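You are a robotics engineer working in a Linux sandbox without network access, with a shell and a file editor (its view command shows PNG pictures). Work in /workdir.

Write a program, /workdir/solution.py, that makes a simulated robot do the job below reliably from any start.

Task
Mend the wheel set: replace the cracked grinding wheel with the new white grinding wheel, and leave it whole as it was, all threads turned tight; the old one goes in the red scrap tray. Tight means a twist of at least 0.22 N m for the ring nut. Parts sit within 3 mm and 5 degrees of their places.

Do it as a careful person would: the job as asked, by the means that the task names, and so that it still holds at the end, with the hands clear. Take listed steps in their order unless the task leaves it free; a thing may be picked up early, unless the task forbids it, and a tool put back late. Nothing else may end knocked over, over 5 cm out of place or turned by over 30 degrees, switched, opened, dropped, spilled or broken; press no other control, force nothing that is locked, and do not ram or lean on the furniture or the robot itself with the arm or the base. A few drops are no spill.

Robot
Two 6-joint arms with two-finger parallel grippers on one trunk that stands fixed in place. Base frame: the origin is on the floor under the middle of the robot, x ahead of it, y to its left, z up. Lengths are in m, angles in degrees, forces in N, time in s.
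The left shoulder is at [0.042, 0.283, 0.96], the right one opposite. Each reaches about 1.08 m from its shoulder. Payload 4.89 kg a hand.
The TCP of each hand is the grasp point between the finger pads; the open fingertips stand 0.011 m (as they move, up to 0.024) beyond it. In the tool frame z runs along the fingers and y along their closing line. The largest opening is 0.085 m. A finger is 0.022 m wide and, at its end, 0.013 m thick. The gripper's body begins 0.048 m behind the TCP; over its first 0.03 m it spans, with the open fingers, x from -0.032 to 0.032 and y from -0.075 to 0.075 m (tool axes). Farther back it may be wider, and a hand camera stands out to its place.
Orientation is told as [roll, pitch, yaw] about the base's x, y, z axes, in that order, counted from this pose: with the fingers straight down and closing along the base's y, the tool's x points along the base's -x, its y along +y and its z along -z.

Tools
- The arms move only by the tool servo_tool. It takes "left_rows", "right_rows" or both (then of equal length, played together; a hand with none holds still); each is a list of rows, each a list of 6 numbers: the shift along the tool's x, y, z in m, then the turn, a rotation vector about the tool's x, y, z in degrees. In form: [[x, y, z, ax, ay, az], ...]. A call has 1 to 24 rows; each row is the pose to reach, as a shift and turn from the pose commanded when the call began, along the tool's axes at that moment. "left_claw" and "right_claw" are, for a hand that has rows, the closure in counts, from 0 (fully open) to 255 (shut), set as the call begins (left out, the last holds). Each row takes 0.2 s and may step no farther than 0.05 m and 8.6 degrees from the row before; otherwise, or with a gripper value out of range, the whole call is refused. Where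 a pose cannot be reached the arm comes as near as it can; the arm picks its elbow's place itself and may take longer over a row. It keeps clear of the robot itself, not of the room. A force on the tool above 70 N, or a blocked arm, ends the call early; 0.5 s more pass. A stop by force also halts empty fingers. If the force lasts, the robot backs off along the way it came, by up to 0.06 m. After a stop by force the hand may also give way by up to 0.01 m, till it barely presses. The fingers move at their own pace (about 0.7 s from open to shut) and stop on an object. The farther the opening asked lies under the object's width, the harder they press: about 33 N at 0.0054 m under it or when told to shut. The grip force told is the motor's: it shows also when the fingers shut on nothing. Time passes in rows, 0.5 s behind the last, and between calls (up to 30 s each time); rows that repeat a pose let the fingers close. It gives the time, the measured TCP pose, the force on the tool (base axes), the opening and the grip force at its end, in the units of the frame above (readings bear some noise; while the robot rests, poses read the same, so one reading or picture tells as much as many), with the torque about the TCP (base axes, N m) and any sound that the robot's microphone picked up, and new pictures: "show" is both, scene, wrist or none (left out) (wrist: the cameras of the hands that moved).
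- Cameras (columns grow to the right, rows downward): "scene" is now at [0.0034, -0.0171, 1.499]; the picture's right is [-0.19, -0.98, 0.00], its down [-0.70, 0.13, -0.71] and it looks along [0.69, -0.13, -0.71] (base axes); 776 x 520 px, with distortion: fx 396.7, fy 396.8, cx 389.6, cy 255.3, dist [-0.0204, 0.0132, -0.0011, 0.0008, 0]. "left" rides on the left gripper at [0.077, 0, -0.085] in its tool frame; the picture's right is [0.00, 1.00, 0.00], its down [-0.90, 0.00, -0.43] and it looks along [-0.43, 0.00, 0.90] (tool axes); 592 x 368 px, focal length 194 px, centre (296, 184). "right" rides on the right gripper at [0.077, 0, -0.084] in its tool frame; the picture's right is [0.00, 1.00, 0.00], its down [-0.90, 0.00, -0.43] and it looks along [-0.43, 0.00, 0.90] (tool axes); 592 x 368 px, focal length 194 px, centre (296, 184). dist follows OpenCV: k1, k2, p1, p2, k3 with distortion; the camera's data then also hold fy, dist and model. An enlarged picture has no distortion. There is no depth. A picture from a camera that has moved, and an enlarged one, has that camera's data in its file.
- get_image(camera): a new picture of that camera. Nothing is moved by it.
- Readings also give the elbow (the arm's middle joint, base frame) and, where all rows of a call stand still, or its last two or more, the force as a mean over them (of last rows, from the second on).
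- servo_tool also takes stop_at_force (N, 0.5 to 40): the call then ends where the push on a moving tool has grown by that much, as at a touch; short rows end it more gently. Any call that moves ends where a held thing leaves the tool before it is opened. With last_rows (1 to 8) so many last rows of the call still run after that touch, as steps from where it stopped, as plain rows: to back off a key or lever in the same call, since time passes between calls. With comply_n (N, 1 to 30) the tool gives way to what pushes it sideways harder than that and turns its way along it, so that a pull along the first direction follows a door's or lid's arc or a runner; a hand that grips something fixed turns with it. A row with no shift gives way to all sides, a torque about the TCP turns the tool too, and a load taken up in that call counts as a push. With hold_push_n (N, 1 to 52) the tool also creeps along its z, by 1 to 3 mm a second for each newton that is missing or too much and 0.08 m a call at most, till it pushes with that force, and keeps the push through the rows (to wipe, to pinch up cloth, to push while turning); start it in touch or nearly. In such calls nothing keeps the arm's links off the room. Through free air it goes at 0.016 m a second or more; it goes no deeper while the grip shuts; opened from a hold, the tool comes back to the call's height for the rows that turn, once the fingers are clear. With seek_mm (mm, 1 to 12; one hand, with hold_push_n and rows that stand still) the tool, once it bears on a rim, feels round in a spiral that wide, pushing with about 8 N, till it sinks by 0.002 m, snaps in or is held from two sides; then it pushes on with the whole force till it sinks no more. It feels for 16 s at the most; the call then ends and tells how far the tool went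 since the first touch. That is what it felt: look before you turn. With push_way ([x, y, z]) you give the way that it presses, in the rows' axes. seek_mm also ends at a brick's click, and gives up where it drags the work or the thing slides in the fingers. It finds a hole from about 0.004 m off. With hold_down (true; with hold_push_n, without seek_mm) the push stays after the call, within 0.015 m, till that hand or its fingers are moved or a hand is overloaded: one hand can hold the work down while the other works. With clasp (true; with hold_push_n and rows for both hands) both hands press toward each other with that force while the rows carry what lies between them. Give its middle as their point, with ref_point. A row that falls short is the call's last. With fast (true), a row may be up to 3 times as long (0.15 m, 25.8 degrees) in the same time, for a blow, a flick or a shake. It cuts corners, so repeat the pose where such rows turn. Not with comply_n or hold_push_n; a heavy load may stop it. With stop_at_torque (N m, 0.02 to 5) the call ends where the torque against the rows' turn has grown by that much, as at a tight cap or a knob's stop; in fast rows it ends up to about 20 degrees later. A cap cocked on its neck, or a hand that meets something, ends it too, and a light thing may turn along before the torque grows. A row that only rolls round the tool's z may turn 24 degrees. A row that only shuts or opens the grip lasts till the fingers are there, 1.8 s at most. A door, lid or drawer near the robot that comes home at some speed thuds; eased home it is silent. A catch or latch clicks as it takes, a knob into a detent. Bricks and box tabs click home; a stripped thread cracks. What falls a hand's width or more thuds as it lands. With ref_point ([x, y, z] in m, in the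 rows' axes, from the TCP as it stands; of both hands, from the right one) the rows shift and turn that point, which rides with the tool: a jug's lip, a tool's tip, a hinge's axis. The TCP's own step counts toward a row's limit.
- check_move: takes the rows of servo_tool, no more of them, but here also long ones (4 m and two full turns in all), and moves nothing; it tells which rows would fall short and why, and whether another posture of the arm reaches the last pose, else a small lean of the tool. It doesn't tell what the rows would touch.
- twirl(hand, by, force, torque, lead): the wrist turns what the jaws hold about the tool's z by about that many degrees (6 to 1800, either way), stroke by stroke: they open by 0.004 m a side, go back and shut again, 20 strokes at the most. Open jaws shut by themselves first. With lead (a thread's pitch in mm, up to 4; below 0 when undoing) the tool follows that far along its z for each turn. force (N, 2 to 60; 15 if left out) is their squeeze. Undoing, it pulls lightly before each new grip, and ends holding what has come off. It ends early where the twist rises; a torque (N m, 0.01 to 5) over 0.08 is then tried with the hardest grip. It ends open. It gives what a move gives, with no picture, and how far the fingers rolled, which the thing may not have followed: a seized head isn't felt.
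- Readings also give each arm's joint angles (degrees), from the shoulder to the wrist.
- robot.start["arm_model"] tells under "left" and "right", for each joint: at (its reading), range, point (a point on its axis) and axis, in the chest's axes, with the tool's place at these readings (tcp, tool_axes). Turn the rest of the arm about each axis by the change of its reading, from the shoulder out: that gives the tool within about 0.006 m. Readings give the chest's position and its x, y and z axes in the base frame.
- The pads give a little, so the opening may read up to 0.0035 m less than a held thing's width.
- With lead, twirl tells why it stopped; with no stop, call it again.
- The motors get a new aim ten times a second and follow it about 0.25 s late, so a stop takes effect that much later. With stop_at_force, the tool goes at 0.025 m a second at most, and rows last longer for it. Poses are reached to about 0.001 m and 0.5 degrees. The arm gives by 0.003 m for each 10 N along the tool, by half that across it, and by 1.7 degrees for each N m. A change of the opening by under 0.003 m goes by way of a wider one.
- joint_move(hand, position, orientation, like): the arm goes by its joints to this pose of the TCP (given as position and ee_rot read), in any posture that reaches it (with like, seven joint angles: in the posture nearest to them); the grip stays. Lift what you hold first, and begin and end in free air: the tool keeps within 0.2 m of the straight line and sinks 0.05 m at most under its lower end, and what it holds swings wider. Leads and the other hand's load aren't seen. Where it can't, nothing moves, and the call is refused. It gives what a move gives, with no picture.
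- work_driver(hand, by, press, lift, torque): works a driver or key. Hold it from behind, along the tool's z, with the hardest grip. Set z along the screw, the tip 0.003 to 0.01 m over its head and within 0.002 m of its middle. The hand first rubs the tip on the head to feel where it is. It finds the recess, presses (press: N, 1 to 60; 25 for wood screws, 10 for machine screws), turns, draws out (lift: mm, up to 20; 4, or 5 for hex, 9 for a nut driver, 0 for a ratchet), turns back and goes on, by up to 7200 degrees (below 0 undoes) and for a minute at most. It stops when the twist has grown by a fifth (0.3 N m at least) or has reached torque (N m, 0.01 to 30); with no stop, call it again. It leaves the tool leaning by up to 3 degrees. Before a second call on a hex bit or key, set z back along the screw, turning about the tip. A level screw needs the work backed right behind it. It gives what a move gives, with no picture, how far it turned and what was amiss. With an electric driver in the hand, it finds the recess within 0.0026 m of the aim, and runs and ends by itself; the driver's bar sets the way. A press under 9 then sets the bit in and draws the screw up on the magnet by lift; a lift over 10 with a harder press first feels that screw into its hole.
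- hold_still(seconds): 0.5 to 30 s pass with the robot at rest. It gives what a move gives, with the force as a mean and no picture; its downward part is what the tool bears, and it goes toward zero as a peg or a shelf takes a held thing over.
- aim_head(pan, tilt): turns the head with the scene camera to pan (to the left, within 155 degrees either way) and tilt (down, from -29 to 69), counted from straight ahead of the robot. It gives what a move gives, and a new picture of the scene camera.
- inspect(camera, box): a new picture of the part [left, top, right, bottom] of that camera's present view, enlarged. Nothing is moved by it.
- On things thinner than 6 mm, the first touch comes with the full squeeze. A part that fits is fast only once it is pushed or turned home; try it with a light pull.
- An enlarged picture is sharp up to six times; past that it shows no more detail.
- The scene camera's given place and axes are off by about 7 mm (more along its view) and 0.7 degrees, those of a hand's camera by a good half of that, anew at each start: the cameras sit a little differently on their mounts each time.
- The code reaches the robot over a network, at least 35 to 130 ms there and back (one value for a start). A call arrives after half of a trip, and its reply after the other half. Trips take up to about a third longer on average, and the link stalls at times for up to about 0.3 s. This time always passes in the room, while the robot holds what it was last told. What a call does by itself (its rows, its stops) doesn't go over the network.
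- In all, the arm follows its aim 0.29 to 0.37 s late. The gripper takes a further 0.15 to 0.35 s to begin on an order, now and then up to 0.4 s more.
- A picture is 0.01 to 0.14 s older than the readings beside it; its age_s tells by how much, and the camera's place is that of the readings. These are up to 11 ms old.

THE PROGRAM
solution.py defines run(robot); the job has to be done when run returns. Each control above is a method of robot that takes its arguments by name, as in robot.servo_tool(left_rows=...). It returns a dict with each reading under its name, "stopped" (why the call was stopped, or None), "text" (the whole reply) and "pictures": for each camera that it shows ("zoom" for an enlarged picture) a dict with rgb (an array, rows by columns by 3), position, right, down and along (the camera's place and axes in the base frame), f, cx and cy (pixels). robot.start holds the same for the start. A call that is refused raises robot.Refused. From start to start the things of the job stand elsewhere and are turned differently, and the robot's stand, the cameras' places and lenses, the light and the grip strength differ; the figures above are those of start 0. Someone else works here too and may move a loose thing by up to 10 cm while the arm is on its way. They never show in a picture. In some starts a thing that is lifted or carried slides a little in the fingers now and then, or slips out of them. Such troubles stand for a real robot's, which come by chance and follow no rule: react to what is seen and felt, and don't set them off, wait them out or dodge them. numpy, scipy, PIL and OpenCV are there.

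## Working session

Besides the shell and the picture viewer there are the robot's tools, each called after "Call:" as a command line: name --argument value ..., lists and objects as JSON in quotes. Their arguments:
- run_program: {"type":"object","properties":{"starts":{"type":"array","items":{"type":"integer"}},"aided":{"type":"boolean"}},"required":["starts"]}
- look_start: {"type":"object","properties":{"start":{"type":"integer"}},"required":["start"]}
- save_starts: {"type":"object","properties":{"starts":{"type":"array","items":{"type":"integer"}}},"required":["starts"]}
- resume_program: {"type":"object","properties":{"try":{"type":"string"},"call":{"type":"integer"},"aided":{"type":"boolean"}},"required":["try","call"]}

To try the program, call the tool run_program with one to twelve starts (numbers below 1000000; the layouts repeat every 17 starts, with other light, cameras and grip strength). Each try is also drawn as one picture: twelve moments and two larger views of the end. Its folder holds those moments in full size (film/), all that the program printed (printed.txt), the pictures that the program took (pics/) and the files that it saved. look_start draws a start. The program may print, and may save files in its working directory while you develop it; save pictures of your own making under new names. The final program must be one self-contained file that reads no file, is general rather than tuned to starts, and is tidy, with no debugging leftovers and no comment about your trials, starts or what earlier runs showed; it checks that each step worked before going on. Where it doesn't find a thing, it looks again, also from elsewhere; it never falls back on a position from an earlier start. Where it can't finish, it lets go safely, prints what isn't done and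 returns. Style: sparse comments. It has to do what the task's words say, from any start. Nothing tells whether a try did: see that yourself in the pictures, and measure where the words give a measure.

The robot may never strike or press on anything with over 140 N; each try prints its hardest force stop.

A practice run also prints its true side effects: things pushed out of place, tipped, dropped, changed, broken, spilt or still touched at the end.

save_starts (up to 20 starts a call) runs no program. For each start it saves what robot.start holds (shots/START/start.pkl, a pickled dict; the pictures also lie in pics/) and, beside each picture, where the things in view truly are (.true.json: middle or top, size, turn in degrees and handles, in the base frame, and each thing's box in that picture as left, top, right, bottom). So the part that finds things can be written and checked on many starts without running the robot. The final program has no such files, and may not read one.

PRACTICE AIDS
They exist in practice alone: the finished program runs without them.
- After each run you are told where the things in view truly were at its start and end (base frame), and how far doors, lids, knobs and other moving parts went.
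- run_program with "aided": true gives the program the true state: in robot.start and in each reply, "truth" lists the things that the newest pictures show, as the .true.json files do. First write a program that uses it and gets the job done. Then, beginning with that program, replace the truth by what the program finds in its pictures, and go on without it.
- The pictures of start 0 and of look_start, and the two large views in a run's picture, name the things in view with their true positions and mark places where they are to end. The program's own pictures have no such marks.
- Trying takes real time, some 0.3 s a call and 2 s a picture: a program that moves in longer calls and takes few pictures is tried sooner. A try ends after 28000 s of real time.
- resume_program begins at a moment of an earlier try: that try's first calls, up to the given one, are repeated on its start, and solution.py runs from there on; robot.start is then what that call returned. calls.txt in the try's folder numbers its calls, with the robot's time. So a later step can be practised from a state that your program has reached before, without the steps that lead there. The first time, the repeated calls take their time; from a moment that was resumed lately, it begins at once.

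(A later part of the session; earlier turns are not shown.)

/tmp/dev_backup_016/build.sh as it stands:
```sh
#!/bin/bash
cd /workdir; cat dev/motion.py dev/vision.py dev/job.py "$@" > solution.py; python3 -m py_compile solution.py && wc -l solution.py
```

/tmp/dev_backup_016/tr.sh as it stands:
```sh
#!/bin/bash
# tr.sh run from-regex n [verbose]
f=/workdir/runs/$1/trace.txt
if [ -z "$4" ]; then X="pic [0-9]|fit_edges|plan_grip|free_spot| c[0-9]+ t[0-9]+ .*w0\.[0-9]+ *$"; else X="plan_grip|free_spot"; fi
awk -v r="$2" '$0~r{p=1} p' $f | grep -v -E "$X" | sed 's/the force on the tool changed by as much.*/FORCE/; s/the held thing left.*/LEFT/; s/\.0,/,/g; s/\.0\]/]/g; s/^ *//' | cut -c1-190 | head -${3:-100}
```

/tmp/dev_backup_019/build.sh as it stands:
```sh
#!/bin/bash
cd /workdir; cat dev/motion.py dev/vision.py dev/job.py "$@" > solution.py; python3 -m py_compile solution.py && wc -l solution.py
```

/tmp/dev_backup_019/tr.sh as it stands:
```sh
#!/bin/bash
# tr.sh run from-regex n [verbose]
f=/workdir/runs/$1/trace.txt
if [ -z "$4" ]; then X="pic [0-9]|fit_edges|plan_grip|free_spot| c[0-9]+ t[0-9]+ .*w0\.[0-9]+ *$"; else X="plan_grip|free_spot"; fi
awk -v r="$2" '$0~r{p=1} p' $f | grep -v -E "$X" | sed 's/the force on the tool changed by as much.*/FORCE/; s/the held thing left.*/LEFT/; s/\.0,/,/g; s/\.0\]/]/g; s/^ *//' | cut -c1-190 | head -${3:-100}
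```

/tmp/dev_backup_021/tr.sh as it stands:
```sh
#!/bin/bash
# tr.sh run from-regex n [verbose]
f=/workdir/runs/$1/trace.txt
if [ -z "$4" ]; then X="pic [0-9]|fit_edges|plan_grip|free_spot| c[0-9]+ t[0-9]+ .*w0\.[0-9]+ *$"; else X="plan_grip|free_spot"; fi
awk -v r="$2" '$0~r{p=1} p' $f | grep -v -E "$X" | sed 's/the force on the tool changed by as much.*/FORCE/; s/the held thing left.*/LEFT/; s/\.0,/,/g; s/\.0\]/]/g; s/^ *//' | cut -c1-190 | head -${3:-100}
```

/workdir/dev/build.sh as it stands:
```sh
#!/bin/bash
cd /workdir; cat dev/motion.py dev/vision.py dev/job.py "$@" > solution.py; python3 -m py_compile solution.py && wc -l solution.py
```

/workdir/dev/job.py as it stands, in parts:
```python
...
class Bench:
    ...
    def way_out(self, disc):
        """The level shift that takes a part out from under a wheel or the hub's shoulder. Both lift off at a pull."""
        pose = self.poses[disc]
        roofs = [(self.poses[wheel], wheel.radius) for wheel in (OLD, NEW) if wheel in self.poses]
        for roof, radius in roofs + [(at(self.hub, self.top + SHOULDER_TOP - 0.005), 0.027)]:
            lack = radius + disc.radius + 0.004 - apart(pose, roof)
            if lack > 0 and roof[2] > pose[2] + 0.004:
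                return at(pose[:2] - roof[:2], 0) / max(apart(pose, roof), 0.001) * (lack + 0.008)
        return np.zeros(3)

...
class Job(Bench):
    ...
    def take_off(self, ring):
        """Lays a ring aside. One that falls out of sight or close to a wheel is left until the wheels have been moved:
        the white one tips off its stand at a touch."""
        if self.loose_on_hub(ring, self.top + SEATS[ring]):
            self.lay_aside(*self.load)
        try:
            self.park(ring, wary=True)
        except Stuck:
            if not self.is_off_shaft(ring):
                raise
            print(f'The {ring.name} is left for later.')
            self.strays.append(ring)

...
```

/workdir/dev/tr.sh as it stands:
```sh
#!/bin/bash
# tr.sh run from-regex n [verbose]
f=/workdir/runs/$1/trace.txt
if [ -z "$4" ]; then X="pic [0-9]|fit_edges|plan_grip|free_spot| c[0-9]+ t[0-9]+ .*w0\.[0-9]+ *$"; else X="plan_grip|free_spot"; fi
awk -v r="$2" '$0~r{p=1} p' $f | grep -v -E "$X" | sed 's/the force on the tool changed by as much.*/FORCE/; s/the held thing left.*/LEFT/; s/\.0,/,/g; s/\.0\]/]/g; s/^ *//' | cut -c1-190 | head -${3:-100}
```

Call:
run_program --starts '[520,521,522,523,524,525]' --aided true

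```text
start 520: the program ran to its end; ended at 1705 s after 693 calls; force stops 0; side effects: none; picture: runs/040_start520/film.png
truly, at the start (base frame, m): wheel hub middle [0.818, -0.02, 0.791], turned -90.0 degrees; white grinding wheel middle [0.818, -0.26, 0.767], turned -90.0 degrees; wheel flange middle [0.818, -0.02, 0.793], turned -90.0 degrees; spacer ring middle [0.818, -0.02, 0.805], turned -90.0 degrees; ring nut middle [0.818, -0.02, 0.819], turned -90.0 degrees; cracked grinding wheel middle [0.818, -0.02, 0.779], turned -90.0 degrees; wheel scrap top [0.818, 0.24, 0.724], turned -90.0 degrees; red scrap tray middle [0.818, 0.24, 0.735], turned -90.0 degrees
truly, at the end (base frame, m): wheel hub middle [0.818, -0.02, 0.791], turned -87.0 degrees; white grinding wheel middle [0.818, -0.02, 0.779], turned -86.0 degrees; wheel flange middle [0.818, -0.02, 0.793], turned -102.0 degrees; spacer ring middle [0.818, -0.02, 0.805], turned -78.0 degrees; ring nut middle [0.818, -0.02, 0.819], turned 5.0 degrees; cracked grinding wheel middle [0.814, 0.24, 0.731], turned -88.0 degrees; wheel scrap top [0.818, 0.24, 0.724], turned -90.0 degrees
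The spacer ring has slipped from the grip.
PRACTICE flange 160 0.064
Clearing the hub, since the flange is not to be found.
The white wheel is on, the ring nut is tight and the cracked wheel is in the tray.
undo torque [-0.07, -0.12, -0.36, -0.32, -0.28, -0.22, -0.19, -0.14, -0.1, -0.02, -0.04, -0.04, -0.02, -0.04, -0.04, -0.05]
calls 693 pics 183 time 1704.6

start 521: the program ran to its end; ended at 2245 s after 883 calls; force stops 0; side effects: none; picture: runs/040_start521/film.png
truly, at the start (base frame, m): wheel hub middle [0.718, -0.07, 0.791], turned -90.0 degrees; white grinding wheel middle [0.718, -0.31, 0.767], turned -90.0 degrees; wheel flange middle [0.718, -0.07, 0.793], turned -90.0 degrees; spacer ring middle [0.718, -0.07, 0.805], turned -90.0 degrees; ring nut middle [0.718, -0.07, 0.819], turned -90.0 degrees; cracked grinding wheel middle [0.718, -0.07, 0.779], turned -90.0 degrees; wheel scrap top [0.718, 0.19, 0.724], turned -90.0 degrees; red scrap tray middle [0.718, 0.19, 0.735], turned -90.0 degrees
truly, at the end (base frame, m): wheel hub middle [0.718, -0.07, 0.791], turned -87.0 degrees; white grinding wheel middle [0.718, -0.07, 0.779], turned -98.0 degrees; wheel flange middle [0.718, -0.07, 0.793], turned -23.0 degrees; spacer ring middle [0.718, -0.07, 0.805], turned -83.0 degrees; ring nut middle [0.718, -0.07, 0.819], turned 4.0 degrees; cracked grinding wheel middle [0.714, 0.188, 0.731], turned -89.0 degrees; wheel scrap top [0.718, 0.19, 0.724], turned -90.0 degrees; red scrap tray middle [0.718, 0.19, 0.735], turned -90.0 degrees
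The white wheel has slipped from the grip.
PRACTICE flange 225 0.07
The flange has slipped from the grip.
The flange is not where it was seen.
Clearing the hub, since the flange is not to be found.
The white wheel is on, the ring nut is tight and the cracked wheel is in the tray.
undo torque [-0.08, -0.12, -0.42, -0.28, -0.26, -0.24, -0.24, -0.15, -0.09, -0.04, -0.04, -0.06, -0.06, -0.05, -0.07, -0.08]
calls 883 pics 245 time 2245.1

start 522: the program ran to its end; ended at 3754 s after 1352 calls; force stops 0; side effects: none; picture: runs/040_start522/film.png
truly, at the start (base frame, m): wheel hub middle [0.768, 0.03, 0.791], turned -90.0 degrees; white grinding wheel middle [0.768, -0.21, 0.767], turned -90.0 degrees; wheel flange middle [0.768, 0.03, 0.793], turned -90.0 degrees; spacer ring middle [0.768, 0.03, 0.805], turned -90.0 degrees; ring nut middle [0.768, 0.03, 0.819], turned -90.0 degrees; cracked grinding wheel middle [0.768, 0.03, 0.779], turned -90.0 degrees; wheel scrap top [0.768, 0.29, 0.724], turned -90.0 degrees; red scrap tray middle [0.768, 0.29, 0.735], turned -90.0 degrees
truly, at the end (base frame, m): wheel hub middle [0.768, 0.03, 0.791], turned -87.0 degrees; white grinding wheel middle [0.768, 0.03, 0.779], turned -88.0 degrees; wheel flange middle [0.768, 0.03, 0.793], turned -132.0 degrees; spacer ring middle [0.768, 0.03, 0.805], turned -82.0 degrees; ring nut middle [0.768, 0.03, 0.819], turned -14.0 degrees; cracked grinding wheel middle [0.766, 0.289, 0.731], turned -89.0 degrees; wheel scrap top [0.768, 0.29, 0.724], turned -90.0 degrees; red scrap tray middle [0.768, 0.29, 0.735], turned -90.0 degrees
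The flange has slipped from the grip.
PRACTICE ring nut 160 0.084
Clearing the hub, since the ring nut is not to be found.
The white wheel is on, the ring nut is tight and the cracked wheel is in the tray.
undo torque [-0.1, -0.1, -0.37, -0.31, -0.28, -0.23, -0.24, -0.12, -0.08, -0.05, -0.02, -0.07, -0.03, -0.07, -0.03, -0.06]
calls 1352 pics 408 time 3753.7

start 523: the program ran to its end; ended at 1720 s after 702 calls; force stops 0; side effects: none; picture: runs/040_start523/film.png
truly, at the start (base frame, m): wheel hub middle [0.868, 0.03, 0.791], turned -90.0 degrees; white grinding wheel middle [0.868, -0.21, 0.767], turned -90.0 degrees; wheel flange middle [0.868, 0.03, 0.793], turned -90.0 degrees; spacer ring middle [0.868, 0.03, 0.805], turned -90.0 degrees; ring nut middle [0.868, 0.03, 0.819], turned -90.0 degrees; cracked grinding wheel middle [0.868, 0.03, 0.779], turned -90.0 degrees; wheel scrap top [0.868, 0.29, 0.724], turned -90.0 degrees; red scrap tray middle [0.868, 0.29, 0.735], turned -90.0 degrees
truly, at the end (base frame, m): wheel hub middle [0.868, 0.03, 0.791], turned -87.0 degrees; white grinding wheel middle [0.868, 0.03, 0.779], turned -88.0 degrees; wheel flange middle [0.868, 0.03, 0.793], turned -103.0 degrees; spacer ring middle [0.868, 0.03, 0.805], turned -85.0 degrees; ring nut middle [0.868, 0.03, 0.819], turned 19.0 degrees; cracked grinding wheel middle [0.866, 0.29, 0.731], turned -87.0 degrees; wheel scrap top [0.868, 0.29, 0.724], turned -90.0 degrees
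PRACTICE flange 90 0.068
Clearing the hub, since the flange is not to be found.
The white wheel is on, the ring nut is tight and the cracked wheel is in the tray.
undo torque [-0.03, -0.12, -0.4, -0.33, -0.3, -0.2, -0.2, -0.17, -0.14, -0.06, -0.06, -0.08, -0.07, -0.04, -0.08, -0.04]
calls 702 pics 182 time 1719.6

start 524: the program ran to its end; ended at 1090 s after 495 calls; force stops 0; side effects: none; picture: runs/040_start524/film.png
truly, at the start (base frame, m): wheel hub middle [0.768, 0.03, 0.791], turned -90.0 degrees; white grinding wheel middle [0.768, -0.21, 0.767], turned -90.0 degrees; wheel flange middle [0.768, 0.03, 0.793], turned -90.0 degrees; spacer ring middle [0.768, 0.03, 0.805], turned -90.0 degrees; ring nut middle [0.768, 0.03, 0.819], turned -90.0 degrees; cracked grinding wheel middle [0.768, 0.03, 0.779], turned -90.0 degrees; wheel scrap top [0.768, 0.29, 0.724], turned -90.0 degrees; red scrap tray middle [0.768, 0.29, 0.735], turned -90.0 degrees
truly, at the end (base frame, m): wheel hub middle [0.768, 0.03, 0.791], turned -87.0 degrees; white grinding wheel middle [0.768, 0.03, 0.779], turned -87.0 degrees; wheel flange middle [0.768, 0.03, 0.793], turned -83.0 degrees; spacer ring middle [0.768, 0.03, 0.805], turned -84.0 degrees; ring nut middle [0.768, 0.03, 0.819], turned 4.0 degrees; cracked grinding wheel middle [0.764, 0.292, 0.731], turned -88.0 degrees; wheel scrap top [0.768, 0.29, 0.724], turned -90.0 degrees; red scrap tray middle [0.768, 0.29, 0.735], turned -90.0 degrees
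PRACTICE ring nut 225 0.075
The white wheel is on, the ring nut is tight and the cracked wheel is in the tray.
undo torque [-0.06, -0.16, -0.35, -0.31, -0.28, -0.17, -0.15, -0.13, -0.08, -0.06, -0.03, -0.07, -0.05, -0.03, -0.06, -0.03]
calls 495 pics 99 time 1089.7

start 525: the program ran to its end; ended at 1229 s after 540 calls; force stops 0; side effects: none; picture: runs/040_start525/film.png
truly, at the start (base frame, m): wheel hub middle [0.768, -0.02, 0.791], turned -90.0 degrees; white grinding wheel middle [0.768, -0.26, 0.767], turned -90.0 degrees; wheel flange middle [0.768, -0.02, 0.793], turned -90.0 degrees; spacer ring middle [0.768, -0.02, 0.805], turned -90.0 degrees; ring nut middle [0.768, -0.02, 0.819], turned -90.0 degrees; cracked grinding wheel middle [0.768, -0.02, 0.779], turned -90.0 degrees; wheel scrap top [0.768, 0.24, 0.724], turned -90.0 degrees
truly, at the end (base frame, m): wheel hub middle [0.768, -0.02, 0.791], turned -87.0 degrees; white grinding wheel middle [0.768, -0.02, 0.779], turned -87.0 degrees; wheel flange middle [0.768, -0.02, 0.793], turned -77.0 degrees; spacer ring middle [0.768, -0.02, 0.805], turned -84.0 degrees; ring nut middle [0.768, -0.02, 0.819], turned 4.0 degrees; cracked grinding wheel middle [0.767, 0.243, 0.731], turned -89.0 degrees; wheel scrap top [0.768, 0.24, 0.724], turned -90.0 degrees; red scrap tray middle [0.768, 0.24, 0.735], turned -90.0 degrees
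PRACTICE ring nut 270 0.079
The white wheel is not where it was seen.
The white wheel is on, the ring nut is tight and the cracked wheel is in the tray.
undo torque [-0.04, -0.1, -0.21, -0.34, -0.27, -0.21, -0.17, -0.13, -0.06, -0.07, 0.0, -0.06, -0.04, -0.08, -0.02, -0.04]
calls 540 pics 104 time 1229.0
```

```bash
cd /workdir; for r in runs/040_*; do echo "== $r"; awk '/INJECT/{p=1} p' $r/trace.txt | grep -E "INJECT|=> draw_out|=> pick|=> plan_grip|=> locate (ring|fl|sp)|TRUTH wheel hub|fit |mount_" | sed 's/^ *//' | cut -c1-120 | uniq | head -40; done
```

```text
== runs/040_start520
INJECT misplace flange [0.7569 0.0014 0.7265 0.     0.     0.    ]
=> plan_grip (0.0100, [0.6428, 0.1344, 0.7421], .) 
=> draw_out True 
=> pick True 
fit flange
mount_ring flange
mount_wheel 
=> plan_grip (0.0100, [0.6665, -0.0394, 0.7488], .) 
=> draw_out True 
=> pick True 
=> plan_grip (0.0100, [0.7578, 0.0044, 0.7526], .) 
=> draw_out True 
=> pick True 
mount_ring flange
=> plan_grip (0.0100, [0.7069, -0.3318, 0.7421], .) 
=> draw_out True 
=> pick True 
fit spacer ring
mount_ring spacer ring
=> plan_grip (0.0100, [0.672, -0.2561, 0.744], .) 
=> draw_out True 
=> pick True 
fit ring nut
mount_nut 
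=> plan_grip (0.0100, [0.7053, -0.176, 0.7429], .) 
=> draw_out True 
=> pick True 
== runs/040_start521
INJECT misplace flange [ 0.6681 -0.1187  0.7263  0.      0.      0.    ]
=> plan_grip (0.0100, [0.5427, 0.0826, 0.7419], .) 
=> draw_out True 
=> pick True 
=> plan_grip (0.0100, [0.6605, -0.0983, 0.754], .) 
=> draw_out True 
=> pick True 
fit flange
mount_ring flange
=> plan_grip (0.0100, [0.5057, 0.1218, 0.7632], .) 
=> pick False 
mount_wheel 
=> plan_grip (0.0061, [0.6669, -0.1192, 0.7515], .) 
=> draw_out True 
=> pick True 
mount_ring flange
=> plan_grip (0.0100, [0.543, 0.0824, 0.7419], .) 
=> draw_out True 
=> pick True 
fit spacer ring
mount_ring spacer ring
=> plan_grip (0.0100, [0.5816, -0.3043, 0.7438], .) 
=> draw_out True 
=> pick True 
fit ring nut
mount_nut 
=> plan_grip (0.0100, [0.6119, -0.2231, 0.7427], .) 
=> draw_out True 
=> pick True 
== runs/040_start522
INJECT misplace ring nut [0.6889 0.059  0.7273 0.     0.     0.    ]
=> plan_grip (0.0100, [0.6574, -0.1251, 0.7427], .) 
=> draw_out True 
=> pick True 
fit flange
mount_ring flange
=> plan_grip (0.0100, [0.5923, 0.1809, 0.7419], .) 
=> draw_out True 
=> pick True 
fit spacer ring
mount_ring spacer ring
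=> plan_grip (0.0100, [0.6283, -0.2045, 0.7438], .) 
=> draw_out True 
=> pick True 
fit ring nut
mount_nut 
=> plan_grip (-0.0073, [0.6996, 0.0732, 0.76], .) 
=> pick False 
=> plan_grip (-0.0074, [0.6997, 0.0731, 0.7602], .) 
=> pick False 
mount_wheel 
=> plan_grip (0.0100, [0.6129, 0.0082, 0.7606], .) 
=> draw_out True 
=> pick True 
=> plan_grip (0.0100, [0.6029, -0.0443, 0.7444], .) 
=> draw_out True 
=> pick True 
=> plan_grip (0.0100, [0.6353, 0.0613, 0.753], .) 
=> draw_out True 
=> pick True 
=> plan_grip (0.0100, [0.67, 0.0664, 0.7427], .) 
=> draw_out True 
=> pick True 
mount_ring flange
=> plan_grip (0.0100, [0.6015, -0.1907, 0.7419], .) 
=> draw_out True 
=> pick True 
mount_ring spacer ring
=> plan_grip (0.0100, [0.6642, -0.1243, 0.7438], .) 
=> draw_out True 
== runs/040_start523
INJECT misplace flange [0.8679 0.0978 0.726  0.     0.     0.    ]
=> plan_grip (0.0100, [0.6909, 0.2742, 0.7416], .) 
=> draw_out True 
=> pick True 
fit flange
mount_ring flange
mount_wheel 
=> plan_grip (0.0074, [0.8678, 0.0984, 0.7494], .) 
=> draw_out True 
=> pick True 
mount_ring flange
=> plan_grip (0.0100, [0.6924, 0.2739, 0.7416], .) 
=> draw_out True 
=> pick True 
fit spacer ring
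mount_ring spacer ring
=> plan_grip (0.0100, [0.6927, 0.1838, 0.7435], .) 
=> draw_out True 
=> pick True 
fit ring nut
mount_nut 
=> plan_grip (0.0100, [0.7205, -0.2217, 0.7424], .) 
=> draw_out True 
=> pick True 
=> plan_grip (0.0100, [0.7234, -0.125, 0.7424], .) 
=> draw_out True 
=> pick True 
== runs/040_start524
INJECT misplace ring nut [ 0.7147 -0.0234  0.7274  0.      0.      0.    ]
=> plan_grip (0.0100, [0.6576, -0.1259, 0.7428], .) 
=> draw_out True 
=> pick True 
fit flange
mount_ring flange
=> plan_grip (0.0100, [0.5894, -0.1775, 0.742], .) 
=> draw_out True 
=> pick True 
fit spacer ring
mount_ring spacer ring
=> plan_grip (0.0100, [0.5873, 0.1833, 0.7439], .) 
=> draw_out True 
=> pick True 
fit ring nut
mount_nut 
=> plan_grip (0.0090, [0.7112, -0.0267, 0.7532], .) 
=> draw_out True 
=> pick True 
=> plan_grip (0.0100, [0.6653, -0.1264, 0.7428], .) 
=> draw_out True 
=> pick True 
== runs/040_start525
INJECT misplace ring nut [ 0.7689 -0.0983  0.7273  0.      0.      0.    ]
=> plan_grip (0.0100, [0.6661, -0.1742, 0.7427], .) 
=> draw_out True 
=> pick True 
fit flange
mount_ring flange
=> plan_grip (0.0100, [0.5926, 0.1374, 0.7419], .) 
=> draw_out True 
=> pick True 
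fit spacer ring
mount_ring spacer ring
=> plan_grip (0.0100, [0.5956, -0.218, 0.7438], .) 
=> draw_out True 
=> pick True 
fit ring nut
mount_nut 
=> plan_grip (0.0100, [0.7707, -0.1018, 0.75], .) 
=> draw_out True 
=> pick True 
=> plan_grip (0.0100, [0.6718, -0.1727, 0.7427], .) 
=> draw_out True 
=> pick True 
```

```bash
cd /workdir; for r in 040_start524 040_start525; do dev/tr.sh $r 'mount_nut' 48 v | grep -v -E "^pic|search|nudge|fit_edges"; echo; done
```

```text
mount_nut 
find ring nut
locate ring nut
=> locate [0.7137, -0.0246, 0.7353] t21.7 err [0.7, 0.4, 0.3] tilt 20 [0.7137, -0.0246, 0.7353] t21.7
bring_ring ring nut
c359 t836 l [0.6858, -0.0488, 0.8717] y40 F[-0, 0, 0] Tz-0.01 g0 w0.0723 
c360 t838 l [0.6857, -0.0487, 0.8716] y40 F[-0, 0, -0] Tz0.02 g0 w0.0723 
c361 t841 l [0.6855, -0.048, 0.8024] y40 F[-0, 0, 0] Tz-0.01 g0 w0.0723 
c362 t844 l [0.6977, -0.0359, 0.7765] y40 F[0, 0, -0] Tz0.03 g0 w0.0723 
c363 t845 l [0.6988, -0.0369, 0.7755] y40 F[0, 0, -0] Tz0.05 g0 w0.0723 
still_there ring nut left
=> still_there True 
c365 t848 l [0.7127, -0.026, 0.7531] y40 F[0, -0, 0] Tz-0.01 g0 w0.0723 
c366 t850 l [0.7126, -0.026, 0.7532] y40 F[-0, 1, 2] Tz-0.01 g35 w0.0488 
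draw_out ring nut left
TRUTH ring nut [0.688, -0.05, 0.738] 177.0 20
c367 t852 l [0.6871, -0.0508, 0.7552] y40 F[-0, 0, -2] Tz0.00 g34 w0.0488 
=> draw_out True 
=> pick True 
put_down ring nut (left) [0.6678, -0.1253, 0.7274] t0.0 0
carry ring nut (left) [0.6678, -0.1253, 0.7274] t0.0 0
TRUTH ring nut [0.688, -0.05, 0.795] 177.0 20
c368 t855 l [0.6873, -0.0508, 0.8124] y40 F[0, 1, -2] Tz-0.01 g34 w0.0488 
TRUTH ring nut [0.667, -0.126, 0.746] 137.0 20
c369 t858 l [0.6656, -0.1256, 0.7637] y0 F[0, -0, -1] Tz-0.02 g34 w0.0488 
=> carry True 
TRUTH ring nut [0.667, -0.126, 0.733] 137.0 15
c370 t860 l [0.6662, -0.1256, 0.7507] y0 F[-0, 0, -0] Tz0.04 g34 w0.0488 in row 10 (left hand): FORCE
TRUTH ring nut [0.665, -0.126, 0.727] 137.0 0
c371 t862 l [0.6663, -0.1256, 0.7508] y0 F[0, -0, -0] Tz0.01 g0 w0.0647 
c372 t864 l [0.6322, -0.1243, 0.8001] y-0 F[0, -1, -0] Tz0.00 g0 w0.0647 
c373 t865 l [0.6307, -0.1261, 0.8717] y-0 F[-1, -0, 0] Tz0.01 g0 w0.0647 
=> put_down True 
=> bring_ring False 
find ring nut

mount_nut 
find ring nut
locate ring nut
=> locate [0.7701, -0.0986, 0.7321] t11.9 err [1.1, 1.4, -0.9] tilt 14 [0.7701, -0.0986, 0.7321] t11.9
bring_ring ring nut
c416 t974 r [0.7767, -0.1333, 0.8704] y-46 F[0, 0, 0] Tz0.01 g0 w0.0722 
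c417 t976 r [0.7779, -0.137, 0.8709] y-80 F[0, 0, -0] Tz-0.02 g0 w0.0722 
c418 t980 r [0.7773, -0.1374, 0.7984] y-80 F[-0, 0, -0] Tz0.01 g0 w0.0722 
c419 t982 r [0.7771, -0.1364, 0.7995] y-80 F[0, 0, 0] Tz0.02 g0 w0.0722 
c420 t984 r [0.774, -0.1169, 0.7731] y-80 F[-0, 0, 0] Tz0.00 g0 w0.0722 
still_there ring nut right
=> still_there True 
c422 t987 r [0.7714, -0.1008, 0.7505] y-80 F[1, -0, -0] Tz0.00 g0 w0.0722 
TRUTH ring nut [0.771, -0.1, 0.733] 58.0 15
c423 t989 r [0.7714, -0.1009, 0.7505] y-80 F[0, 0, 0] Tz-0.01 g32 w0.0486 
draw_out ring nut right
TRUTH ring nut [0.771, -0.133, 0.735] 58.0 14
c424 t992 r [0.7714, -0.134, 0.7516] y-80 F[0, -0, -1] Tz0.03 g31 w0.0486 
=> draw_out True 
=> pick True 
put_down ring nut (right) [0.6689, -0.1739, 0.7273] t0.0 0
carry ring nut (right) [0.6689, -0.1739, 0.7273] t0.0 0
TRUTH ring nut [0.772, -0.133, 0.801] 58.0 14
c425 t995 r [0.7718, -0.134, 0.8175] y-80 F[-1, -1, -1] Tz-0.01 g31 w0.0486 
TRUTH ring nut [0.67, -0.172, 0.743] 138.0 14
c426 t999 r [0.6715, -0.1723, 0.7604] y-0 F[-0, -0, -1] Tz0.00 g31 w0.0486 
=> carry True 
TRUTH ring nut [0.671, -0.174, 0.729] 136.0 4
c427 t1002 r [0.6723, -0.174, 0.7461] y-0 F[0, -0, -0] Tz-0.06 g31 w0.0483 in row 10 (right hand): FORCE
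TRUTH ring nut [0.671, -0.174, 0.727] 136.0 0
c428 t1004 r [0.6723, -0.174, 0.7462] y-0 F[0, -0, -0] Tz-0.02 g0 w0.0649 
c429 t1006 r [0.7066, -0.1739, 0.7941] y-0 F[0, 0, 0] Tz-0.01 g0 w0.0649 
c430 t1007 r [0.7066, -0.1717, 0.8712] y-0 F[0, -0, 0] Tz0.00 g0 w0.0649 
=> put_down True 
=> bring_ring False 
```

```bash
cd /workdir; python3 - <<'EOF'
p='dev/job.py'; s=open(p).read()
a='''"""The level shift that takes a part out from under a wheel or the hub's shoulder. Both lift off at a pull."""'''
b='''"""The level shift that takes a part out from under a wheel or the hub's shoulder, so that they stay put."""'''
assert a in s; s=s.replace(a,b)
a='''"""Lays a ring aside. One that falls out of sight or close to a wheel is left until the wheels have been moved:
        the white one tips off its stand at a touch."""'''
b='''"""Lays a ring aside. One that falls out of sight or close to a wheel is left until the wheels are moved."""'''
assert a in s; s=s.replace(a,b)
open(p,'w').write(s)
EOF
dev/build.sh; python3 dev/lint.py; awk 'length>120' solution.py; grep -n -E "open\(|pickle|truth|PRACTICE|INJECT" solution.py; cp solution.py dev/solution_041.py; cp dev/job.py dev/job_041.py; md5sum solution.py
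```

```text
1374 solution.py
undefined []
unused globals [None, '_', 'run']
unused attrs {'yellow'}
sag {'poses'}
outline {'ups'}
731:    def in_the_open(self, disc):
741:            if other is not disc and other in self.poses and self.in_the_open(other):
64e6be21f8f0303958440fa201cc5f67  solution.py
```

Call:
run_program --starts '[148,149,150,151,152,153,154,155,156,157,158,159]'

```text
start 148: the program ran to its end; ended at 896 s after 412 calls; force stops 0; side effects: none; picture: runs/041_start148/film.png
truly, at the start (base frame, m): wheel hub middle [0.768, 0.03, 0.791], turned -90.0 degrees; white grinding wheel middle [0.768, -0.21, 0.767], turned -90.0 degrees; wheel flange middle [0.768, 0.03, 0.793], turned -90.0 degrees; spacer ring middle [0.768, 0.03, 0.805], turned -90.0 degrees; ring nut middle [0.768, 0.03, 0.819], turned -90.0 degrees; cracked grinding wheel middle [0.768, 0.03, 0.779], turned -90.0 degrees; wheel scrap top [0.768, 0.29, 0.724], turned -90.0 degrees; red scrap tray middle [0.768, 0.29, 0.735], turned -90.0 degrees
truly, at the end (base frame, m): wheel hub middle [0.768, 0.03, 0.791], turned -93.0 degrees; white grinding wheel middle [0.768, 0.03, 0.779], turned -92.0 degrees; wheel flange middle [0.768, 0.03, 0.793], turned -91.0 degrees; spacer ring middle [0.768, 0.03, 0.805], turned -91.0 degrees; ring nut middle [0.768, 0.03, 0.819], turned -26.0 degrees; cracked grinding wheel middle [0.758, 0.288, 0.731], turned -88.0 degrees; wheel scrap top [0.768, 0.29, 0.724], turned -90.0 degrees; red scrap tray middle [0.768, 0.29, 0.735], turned -90.0 degrees
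The white wheel is on, the ring nut is tight and the cracked wheel is in the tray.

start 149: the program ran to its end; ended at 1076 s after 504 calls; force stops 0; side effects: none; picture: runs/041_start149/film.png
truly, at the start (base frame, m): wheel hub middle [0.868, 0.03, 0.791], turned -90.0 degrees; white grinding wheel middle [0.868, -0.21, 0.767], turned -90.0 degrees; wheel flange middle [0.868, 0.03, 0.793], turned -90.0 degrees; spacer ring middle [0.868, 0.03, 0.805], turned -90.0 degrees; ring nut middle [0.868, 0.03, 0.819], turned -90.0 degrees; cracked grinding wheel middle [0.868, 0.03, 0.779], turned -90.0 degrees; wheel scrap top [0.868, 0.29, 0.724], turned -90.0 degrees; red scrap tray middle [0.868, 0.29, 0.735], turned -90.0 degrees
truly, at the end (base frame, m): wheel hub middle [0.868, 0.03, 0.791], turned -93.0 degrees; white grinding wheel middle [0.868, 0.03, 0.779], turned -93.0 degrees; wheel flange middle [0.868, 0.03, 0.793], turned -95.0 degrees; spacer ring middle [0.868, 0.03, 0.805], turned -82.0 degrees; ring nut middle [0.868, 0.03, 0.819], turned -45.0 degrees; cracked grinding wheel middle [0.87, 0.288, 0.731], turned -87.0 degrees; wheel scrap top [0.868, 0.29, 0.724], turned -90.0 degrees
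The spacer ring has slipped from the grip.
The ring nut has slipped from the grip.
The white wheel is on, the ring nut is tight and the cracked wheel is in the tray.

start 150: the program ran to its end; ended at 918 s after 415 calls; force stops 0; side effects: none; picture: runs/041_start150/film.png
truly, at the start (base frame, m): wheel hub middle [0.768, 0.03, 0.791], turned -90.0 degrees; white grinding wheel middle [0.768, -0.21, 0.767], turned -90.0 degrees; wheel flange middle [0.768, 0.03, 0.793], turned -90.0 degrees; spacer ring middle [0.768, 0.03, 0.805], turned -90.0 degrees; ring nut middle [0.768, 0.03, 0.819], turned -90.0 degrees; cracked grinding wheel middle [0.768, 0.03, 0.779], turned -90.0 degrees; wheel scrap top [0.768, 0.29, 0.724], turned -90.0 degrees; red scrap tray middle [0.768, 0.29, 0.735], turned -90.0 degrees
truly, at the end (base frame, m): wheel hub middle [0.768, 0.03, 0.791], turned -93.0 degrees; white grinding wheel middle [0.768, 0.03, 0.779], turned -92.0 degrees; wheel flange middle [0.768, 0.03, 0.793], turned -90.0 degrees; spacer ring middle [0.768, 0.03, 0.805], turned -89.0 degrees; ring nut middle [0.768, 0.03, 0.819], turned -29.0 degrees; cracked grinding wheel middle [0.771, 0.288, 0.731], turned -89.0 degrees; wheel scrap top [0.768, 0.29, 0.724], turned -90.0 degrees; red scrap tray middle [0.768, 0.29, 0.735], turned -90.0 degrees
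The white wheel is on, the ring nut is tight and the cracked wheel is in the tray.

start 151: the program ran to its end; ended at 1141 s after 502 calls; force stops 0; side effects: none; picture: runs/041_start151/film.png
truly, at the start (base frame, m): wheel hub middle [0.768, -0.02, 0.791], turned -90.0 degrees; white grinding wheel middle [0.768, -0.26, 0.767], turned -90.0 degrees; wheel flange middle [0.768, -0.02, 0.793], turned -90.0 degrees; spacer ring middle [0.768, -0.02, 0.805], turned -90.0 degrees; ring nut middle [0.768, -0.02, 0.819], turned -90.0 degrees; cracked grinding wheel middle [0.768, -0.02, 0.779], turned -90.0 degrees; wheel scrap top [0.768, 0.24, 0.724], turned -90.0 degrees; red scrap tray middle [0.768, 0.24, 0.735], turned -90.0 degrees
truly, at the end (base frame, m): wheel hub middle [0.768, -0.02, 0.791], turned -93.0 degrees; white grinding wheel middle [0.768, -0.02, 0.779], turned -99.0 degrees; wheel flange middle [0.768, -0.02, 0.793], turned -84.0 degrees; spacer ring middle [0.768, -0.02, 0.805], turned -89.0 degrees; ring nut middle [0.768, -0.02, 0.819], turned -28.0 degrees; cracked grinding wheel middle [0.761, 0.241, 0.731], turned -87.0 degrees; wheel scrap top [0.768, 0.24, 0.724], turned -90.0 degrees; red scrap tray middle [0.768, 0.24, 0.735], turned -90.0 degrees
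The white wheel has slipped from the grip.
The white wheel is on, the ring nut is tight and the cracked wheel is in the tray.

start 152: the program ran to its end; ended at 865 s after 383 calls; force stops 0; side effects: none; picture: runs/041_start152/film.png
truly, at the start (base frame, m): wheel hub middle [0.868, -0.07, 0.791], turned -90.0 degrees; white grinding wheel middle [0.868, -0.31, 0.767], turned -90.0 degrees; wheel flange middle [0.868, -0.07, 0.793], turned -90.0 degrees; spacer ring middle [0.868, -0.07, 0.805], turned -90.0 degrees; ring nut middle [0.868, -0.07, 0.819], turned -90.0 degrees; cracked grinding wheel middle [0.868, -0.07, 0.779], turned -90.0 degrees; wheel scrap top [0.868, 0.19, 0.724], turned -90.0 degrees
truly, at the end (base frame, m): wheel hub middle [0.868, -0.07, 0.791], turned -93.0 degrees; white grinding wheel middle [0.868, -0.07, 0.779], turned -94.0 degrees; wheel flange middle [0.868, -0.07, 0.793], turned -89.0 degrees; spacer ring middle [0.868, -0.07, 0.805], turned -89.0 degrees; ring nut middle [0.868, -0.07, 0.819], turned -30.0 degrees; cracked grinding wheel middle [0.86, 0.186, 0.731], turned -87.0 degrees; wheel scrap top [0.868, 0.19, 0.724], turned -90.0 degrees
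The white wheel is on, the ring nut is tight and the cracked wheel is in the tray.

start 153: the program ran to its end; ended at 1081 s after 464 calls; force stops 0; side effects: none; picture: runs/041_start153/film.png
truly, at the start (base frame, m): wheel hub middle [0.818, -0.07, 0.791], turned -90.0 degrees; white grinding wheel middle [0.818, -0.31, 0.767], turned -90.0 degrees; wheel flange middle [0.818, -0.07, 0.793], turned -90.0 degrees; spacer ring middle [0.818, -0.07, 0.805], turned -90.0 degrees; ring nut middle [0.818, -0.07, 0.819], turned -90.0 degrees; cracked grinding wheel middle [0.818, -0.07, 0.779], turned -90.0 degrees; wheel scrap top [0.818, 0.19, 0.724], turned -90.0 degrees; red scrap tray middle [0.818, 0.19, 0.735], turned -90.0 degrees
truly, at the end (base frame, m): wheel hub middle [0.818, -0.07, 0.791], turned -93.0 degrees; white grinding wheel middle [0.818, -0.07, 0.779], turned -92.0 degrees; wheel flange middle [0.818, -0.07, 0.793], turned -81.0 degrees; spacer ring middle [0.818, -0.07, 0.805], turned -90.0 degrees; ring nut middle [0.818, -0.07, 0.819], turned -26.0 degrees; cracked grinding wheel middle [0.809, 0.188, 0.731], turned -88.0 degrees; wheel scrap top [0.818, 0.19, 0.724], turned -90.0 degrees
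The flange has slipped from the grip.
The ring nut has slipped from the grip.
The white wheel is on, the ring nut is tight and the cracked wheel is in the tray.

start 154: the program ran to its end; ended at 911 s after 408 calls; force stops 0; side effects: none; picture: runs/041_start154/film.png
truly, at the start (base frame, m): wheel hub middle [0.718, 0.08, 0.791], turned -90.0 degrees; white grinding wheel middle [0.718, -0.16, 0.767], turned -90.0 degrees; wheel flange middle [0.718, 0.08, 0.793], turned -90.0 degrees; spacer ring middle [0.718, 0.08, 0.805], turned -90.0 degrees; ring nut middle [0.718, 0.08, 0.819], turned -90.0 degrees; cracked grinding wheel middle [0.718, 0.08, 0.779], turned -90.0 degrees; wheel scrap top [0.718, 0.34, 0.724], turned -90.0 degrees; red scrap tray middle [0.718, 0.34, 0.735], turned -90.0 degrees; leaflet middle [0.999, 0.025, 0.853], turned -86.0 degrees
truly, at the end (base frame, m): wheel hub middle [0.718, 0.08, 0.791], turned -93.0 degrees; white grinding wheel middle [0.718, 0.08, 0.779], turned -94.0 degrees; wheel flange middle [0.718, 0.08, 0.793], turned -92.0 degrees; spacer ring middle [0.718, 0.08, 0.805], turned -91.0 degrees; ring nut middle [0.718, 0.08, 0.819], turned -31.0 degrees; cracked grinding wheel middle [0.718, 0.339, 0.731], turned -88.0 degrees; wheel scrap top [0.718, 0.34, 0.724], turned -90.0 degrees; red scrap tray middle [0.718, 0.34, 0.735], turned -90.0 degrees
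The white wheel is on, the ring nut is tight and the cracked wheel is in the tray.

start 155: the program ran to its end; ended at 1021 s after 470 calls; force stops 0; side effects: none; picture: runs/041_start155/film.png
truly, at the start (base frame, m): wheel hub middle [0.818, -0.02, 0.791], turned -90.0 degrees; white grinding wheel middle [0.818, -0.26, 0.767], turned -90.0 degrees; wheel flange middle [0.818, -0.02, 0.793], turned -90.0 degrees; spacer ring middle [0.818, -0.02, 0.805], turned -90.0 degrees; ring nut middle [0.818, -0.02, 0.819], turned -90.0 degrees; cracked grinding wheel middle [0.818, -0.02, 0.779], turned -90.0 degrees; wheel scrap top [0.818, 0.24, 0.724], turned -90.0 degrees; red scrap tray middle [0.818, 0.24, 0.735], turned -90.0 degrees
truly, at the end (base frame, m): wheel hub middle [0.818, -0.02, 0.791], turned -93.0 degrees; white grinding wheel middle [0.818, -0.02, 0.779], turned -93.0 degrees; wheel flange middle [0.818, -0.02, 0.793], turned -87.0 degrees; spacer ring middle [0.818, -0.02, 0.805], turned -90.0 degrees; ring nut middle [0.818, -0.02, 0.819], turned -45.0 degrees; cracked grinding wheel middle [0.816, 0.238, 0.731], turned -91.0 degrees; wheel scrap top [0.818, 0.24, 0.724], turned -90.0 degrees
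The flange has slipped from the grip.
The flange is not where it was seen.
The ring nut has slipped from the grip.
The white wheel is on, the ring nut is tight and the cracked wheel is in the tray.

start 156: the program ran to its end; ended at 898 s after 383 calls; force stops 0; side effects: none; picture: runs/041_start156/film.png
truly, at the start (base frame, m): wheel hub middle [0.868, -0.07, 0.791], turned -90.0 degrees; white grinding wheel middle [0.868, -0.31, 0.767], turned -90.0 degrees; wheel flange middle [0.868, -0.07, 0.793], turned -90.0 degrees; spacer ring middle [0.868, -0.07, 0.805], turned -90.0 degrees; ring nut middle [0.868, -0.07, 0.819], turned -90.0 degrees; cracked grinding wheel middle [0.868, -0.07, 0.779], turned -90.0 degrees; wheel scrap top [0.868, 0.19, 0.724], turned -90.0 degrees
truly, at the end (base frame, m): wheel hub middle [0.868, -0.07, 0.791], turned -93.0 degrees; white grinding wheel middle [0.868, -0.07, 0.779], turned -93.0 degrees; wheel flange middle [0.868, -0.07, 0.793], turned -90.0 degrees; spacer ring middle [0.868, -0.07, 0.805], turned -90.0 degrees; ring nut middle [0.868, -0.07, 0.819], turned -30.0 degrees; cracked grinding wheel middle [0.864, 0.192, 0.731], turned -87.0 degrees; wheel scrap top [0.868, 0.19, 0.724], turned -90.0 degrees
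The white wheel is on, the ring nut is tight and the cracked wheel is in the tray.

start 157: the program ran to its end; ended at 919 s after 407 calls; force stops 0; side effects: none; picture: runs/041_start157/film.png
truly, at the start (base frame, m): wheel hub middle [0.718, -0.02, 0.791], turned -90.0 degrees; white grinding wheel middle [0.718, -0.26, 0.767], turned -90.0 degrees; wheel flange middle [0.718, -0.02, 0.793], turned -90.0 degrees; spacer ring middle [0.718, -0.02, 0.805], turned -90.0 degrees; ring nut middle [0.718, -0.02, 0.819], turned -90.0 degrees; cracked grinding wheel middle [0.718, -0.02, 0.779], turned -90.0 degrees; wheel scrap top [0.718, 0.24, 0.724], turned -90.0 degrees; red scrap tray middle [0.718, 0.24, 0.735], turned -90.0 degrees
truly, at the end (base frame, m): wheel hub middle [0.718, -0.02, 0.791], turned -93.0 degrees; white grinding wheel middle [0.718, -0.02, 0.779], turned -93.0 degrees; wheel flange middle [0.718, -0.02, 0.793], turned -85.0 degrees; spacer ring middle [0.718, -0.02, 0.805], turned -90.0 degrees; ring nut middle [0.718, -0.02, 0.819], turned -13.0 degrees; cracked grinding wheel middle [0.714, 0.241, 0.731], turned -89.0 degrees; wheel scrap top [0.718, 0.24, 0.724], turned -90.0 degrees; red scrap tray middle [0.718, 0.24, 0.735], turned -90.0 degrees
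The white wheel is on, the ring nut is tight and the cracked wheel is in the tray.

start 158: the program ran to its end; ended at 1144 s after 472 calls; force stops 0; side effects: none; picture: runs/041_start158/film.png
truly, at the start (base frame, m): wheel hub middle [0.768, -0.12, 0.791], turned -90.0 degrees; white grinding wheel middle [0.768, -0.36, 0.767], turned -90.0 degrees; wheel flange middle [0.768, -0.12, 0.793], turned -90.0 degrees; spacer ring middle [0.768, -0.12, 0.805], turned -90.0 degrees; ring nut middle [0.768, -0.12, 0.819], turned -90.0 degrees; cracked grinding wheel middle [0.768, -0.12, 0.779], turned -90.0 degrees; wheel scrap top [0.768, 0.14, 0.724], turned -90.0 degrees; red scrap tray middle [0.768, 0.14, 0.735], turned -90.0 degrees; leaflet middle [1.056, -0.205, 0.853], turned -95.0 degrees
truly, at the end (base frame, m): wheel hub middle [0.768, -0.12, 0.791], turned -93.0 degrees; white grinding wheel middle [0.768, -0.12, 0.779], turned -93.0 degrees; wheel flange middle [0.768, -0.12, 0.793], turned -109.0 degrees; spacer ring middle [0.768, -0.12, 0.805], turned -91.0 degrees; ring nut middle [0.768, -0.12, 0.819], turned -42.0 degrees; cracked grinding wheel middle [0.763, 0.14, 0.731], turned -88.0 degrees; wheel scrap top [0.768, 0.14, 0.724], turned -90.0 degrees
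The flange has slipped from the grip.
The flange has slipped from the grip.
The white wheel is on, the ring nut is tight and the cracked wheel is in the tray.

start 159: the program ran to its end; ended at 929 s after 401 calls; force stops 0; side effects: none; picture: runs/041_start159/film.png
truly, at the start (base frame, m): wheel hub middle [0.768, 0.08, 0.791], turned -90.0 degrees; white grinding wheel middle [0.768, -0.16, 0.767], turned -90.0 degrees; wheel flange middle [0.768, 0.08, 0.793], turned -90.0 degrees; spacer ring middle [0.768, 0.08, 0.805], turned -90.0 degrees; ring nut middle [0.768, 0.08, 0.819], turned -90.0 degrees; cracked grinding wheel middle [0.768, 0.08, 0.779], turned -90.0 degrees; wheel scrap top [0.768, 0.34, 0.724], turned -90.0 degrees; red scrap tray middle [0.768, 0.34, 0.735], turned -90.0 degrees
truly, at the end (base frame, m): wheel hub middle [0.768, 0.08, 0.791], turned -93.0 degrees; white grinding wheel middle [0.768, 0.08, 0.779], turned -93.0 degrees; wheel flange middle [0.768, 0.08, 0.793], turned -89.0 degrees; spacer ring middle [0.768, 0.08, 0.805], turned -89.0 degrees; ring nut middle [0.768, 0.08, 0.819], turned -26.0 degrees; cracked grinding wheel middle [0.763, 0.338, 0.731], turned -88.0 degrees; wheel scrap top [0.768, 0.34, 0.724], turned -90.0 degrees; red scrap tray middle [0.768, 0.34, 0.735], turned -90.0 degrees
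The white wheel is on, the ring nut is tight and the cracked wheel is in the tray.
```

```bash
cd /workdir; md5sum solution.py runs/041_start159/solution.py; ls runs/041_start159/film; cat runs/041_*/printed.txt | sort | uniq -c; python3 - <<'EOF'
from PIL import Image, ImageDraw
import glob
tiles=[]
for s in range(148,160):
    f=sorted(glob.glob(f'runs/041_start{s}/pics/*_zoom.png'))[-1]
    im=Image.open(f).convert('RGB'); im=im.resize((600,int(600*im.height/im.width))); ImageDraw.Draw(im).text((5,5),str(s),fill='yellow'); tiles.append(im)
h=max(t.height for t in tiles); m=Image.new('RGB',(1800,4*h))
for i,t in enumerate(tiles): m.paste(t,(600*(i%3),h*(i//3)))
m.save('/tmp/ends.png'); print(m.size)
EOF
```

```text
64e6be21f8f0303958440fa201cc5f67  solution.py
64e6be21f8f0303958440fa201cc5f67  runs/041_start159/solution.py
00_0s.png
01_45s.png
02_74s.png
03_134s.png
04_209s.png
05_277s.png
06_394s.png
07_480s.png
08_578s.png
09_696s.png
10_784s.png
11_929s.png
      4 The flange has slipped from the grip.
      1 The flange is not where it was seen.
      3 The ring nut has slipped from the grip.
      1 The spacer ring has slipped from the grip.
      1 The white wheel has slipped from the grip.
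     12 The white wheel is on, the ring nut is tight and the cracked wheel is in the tray.
(1800, 1604)
```

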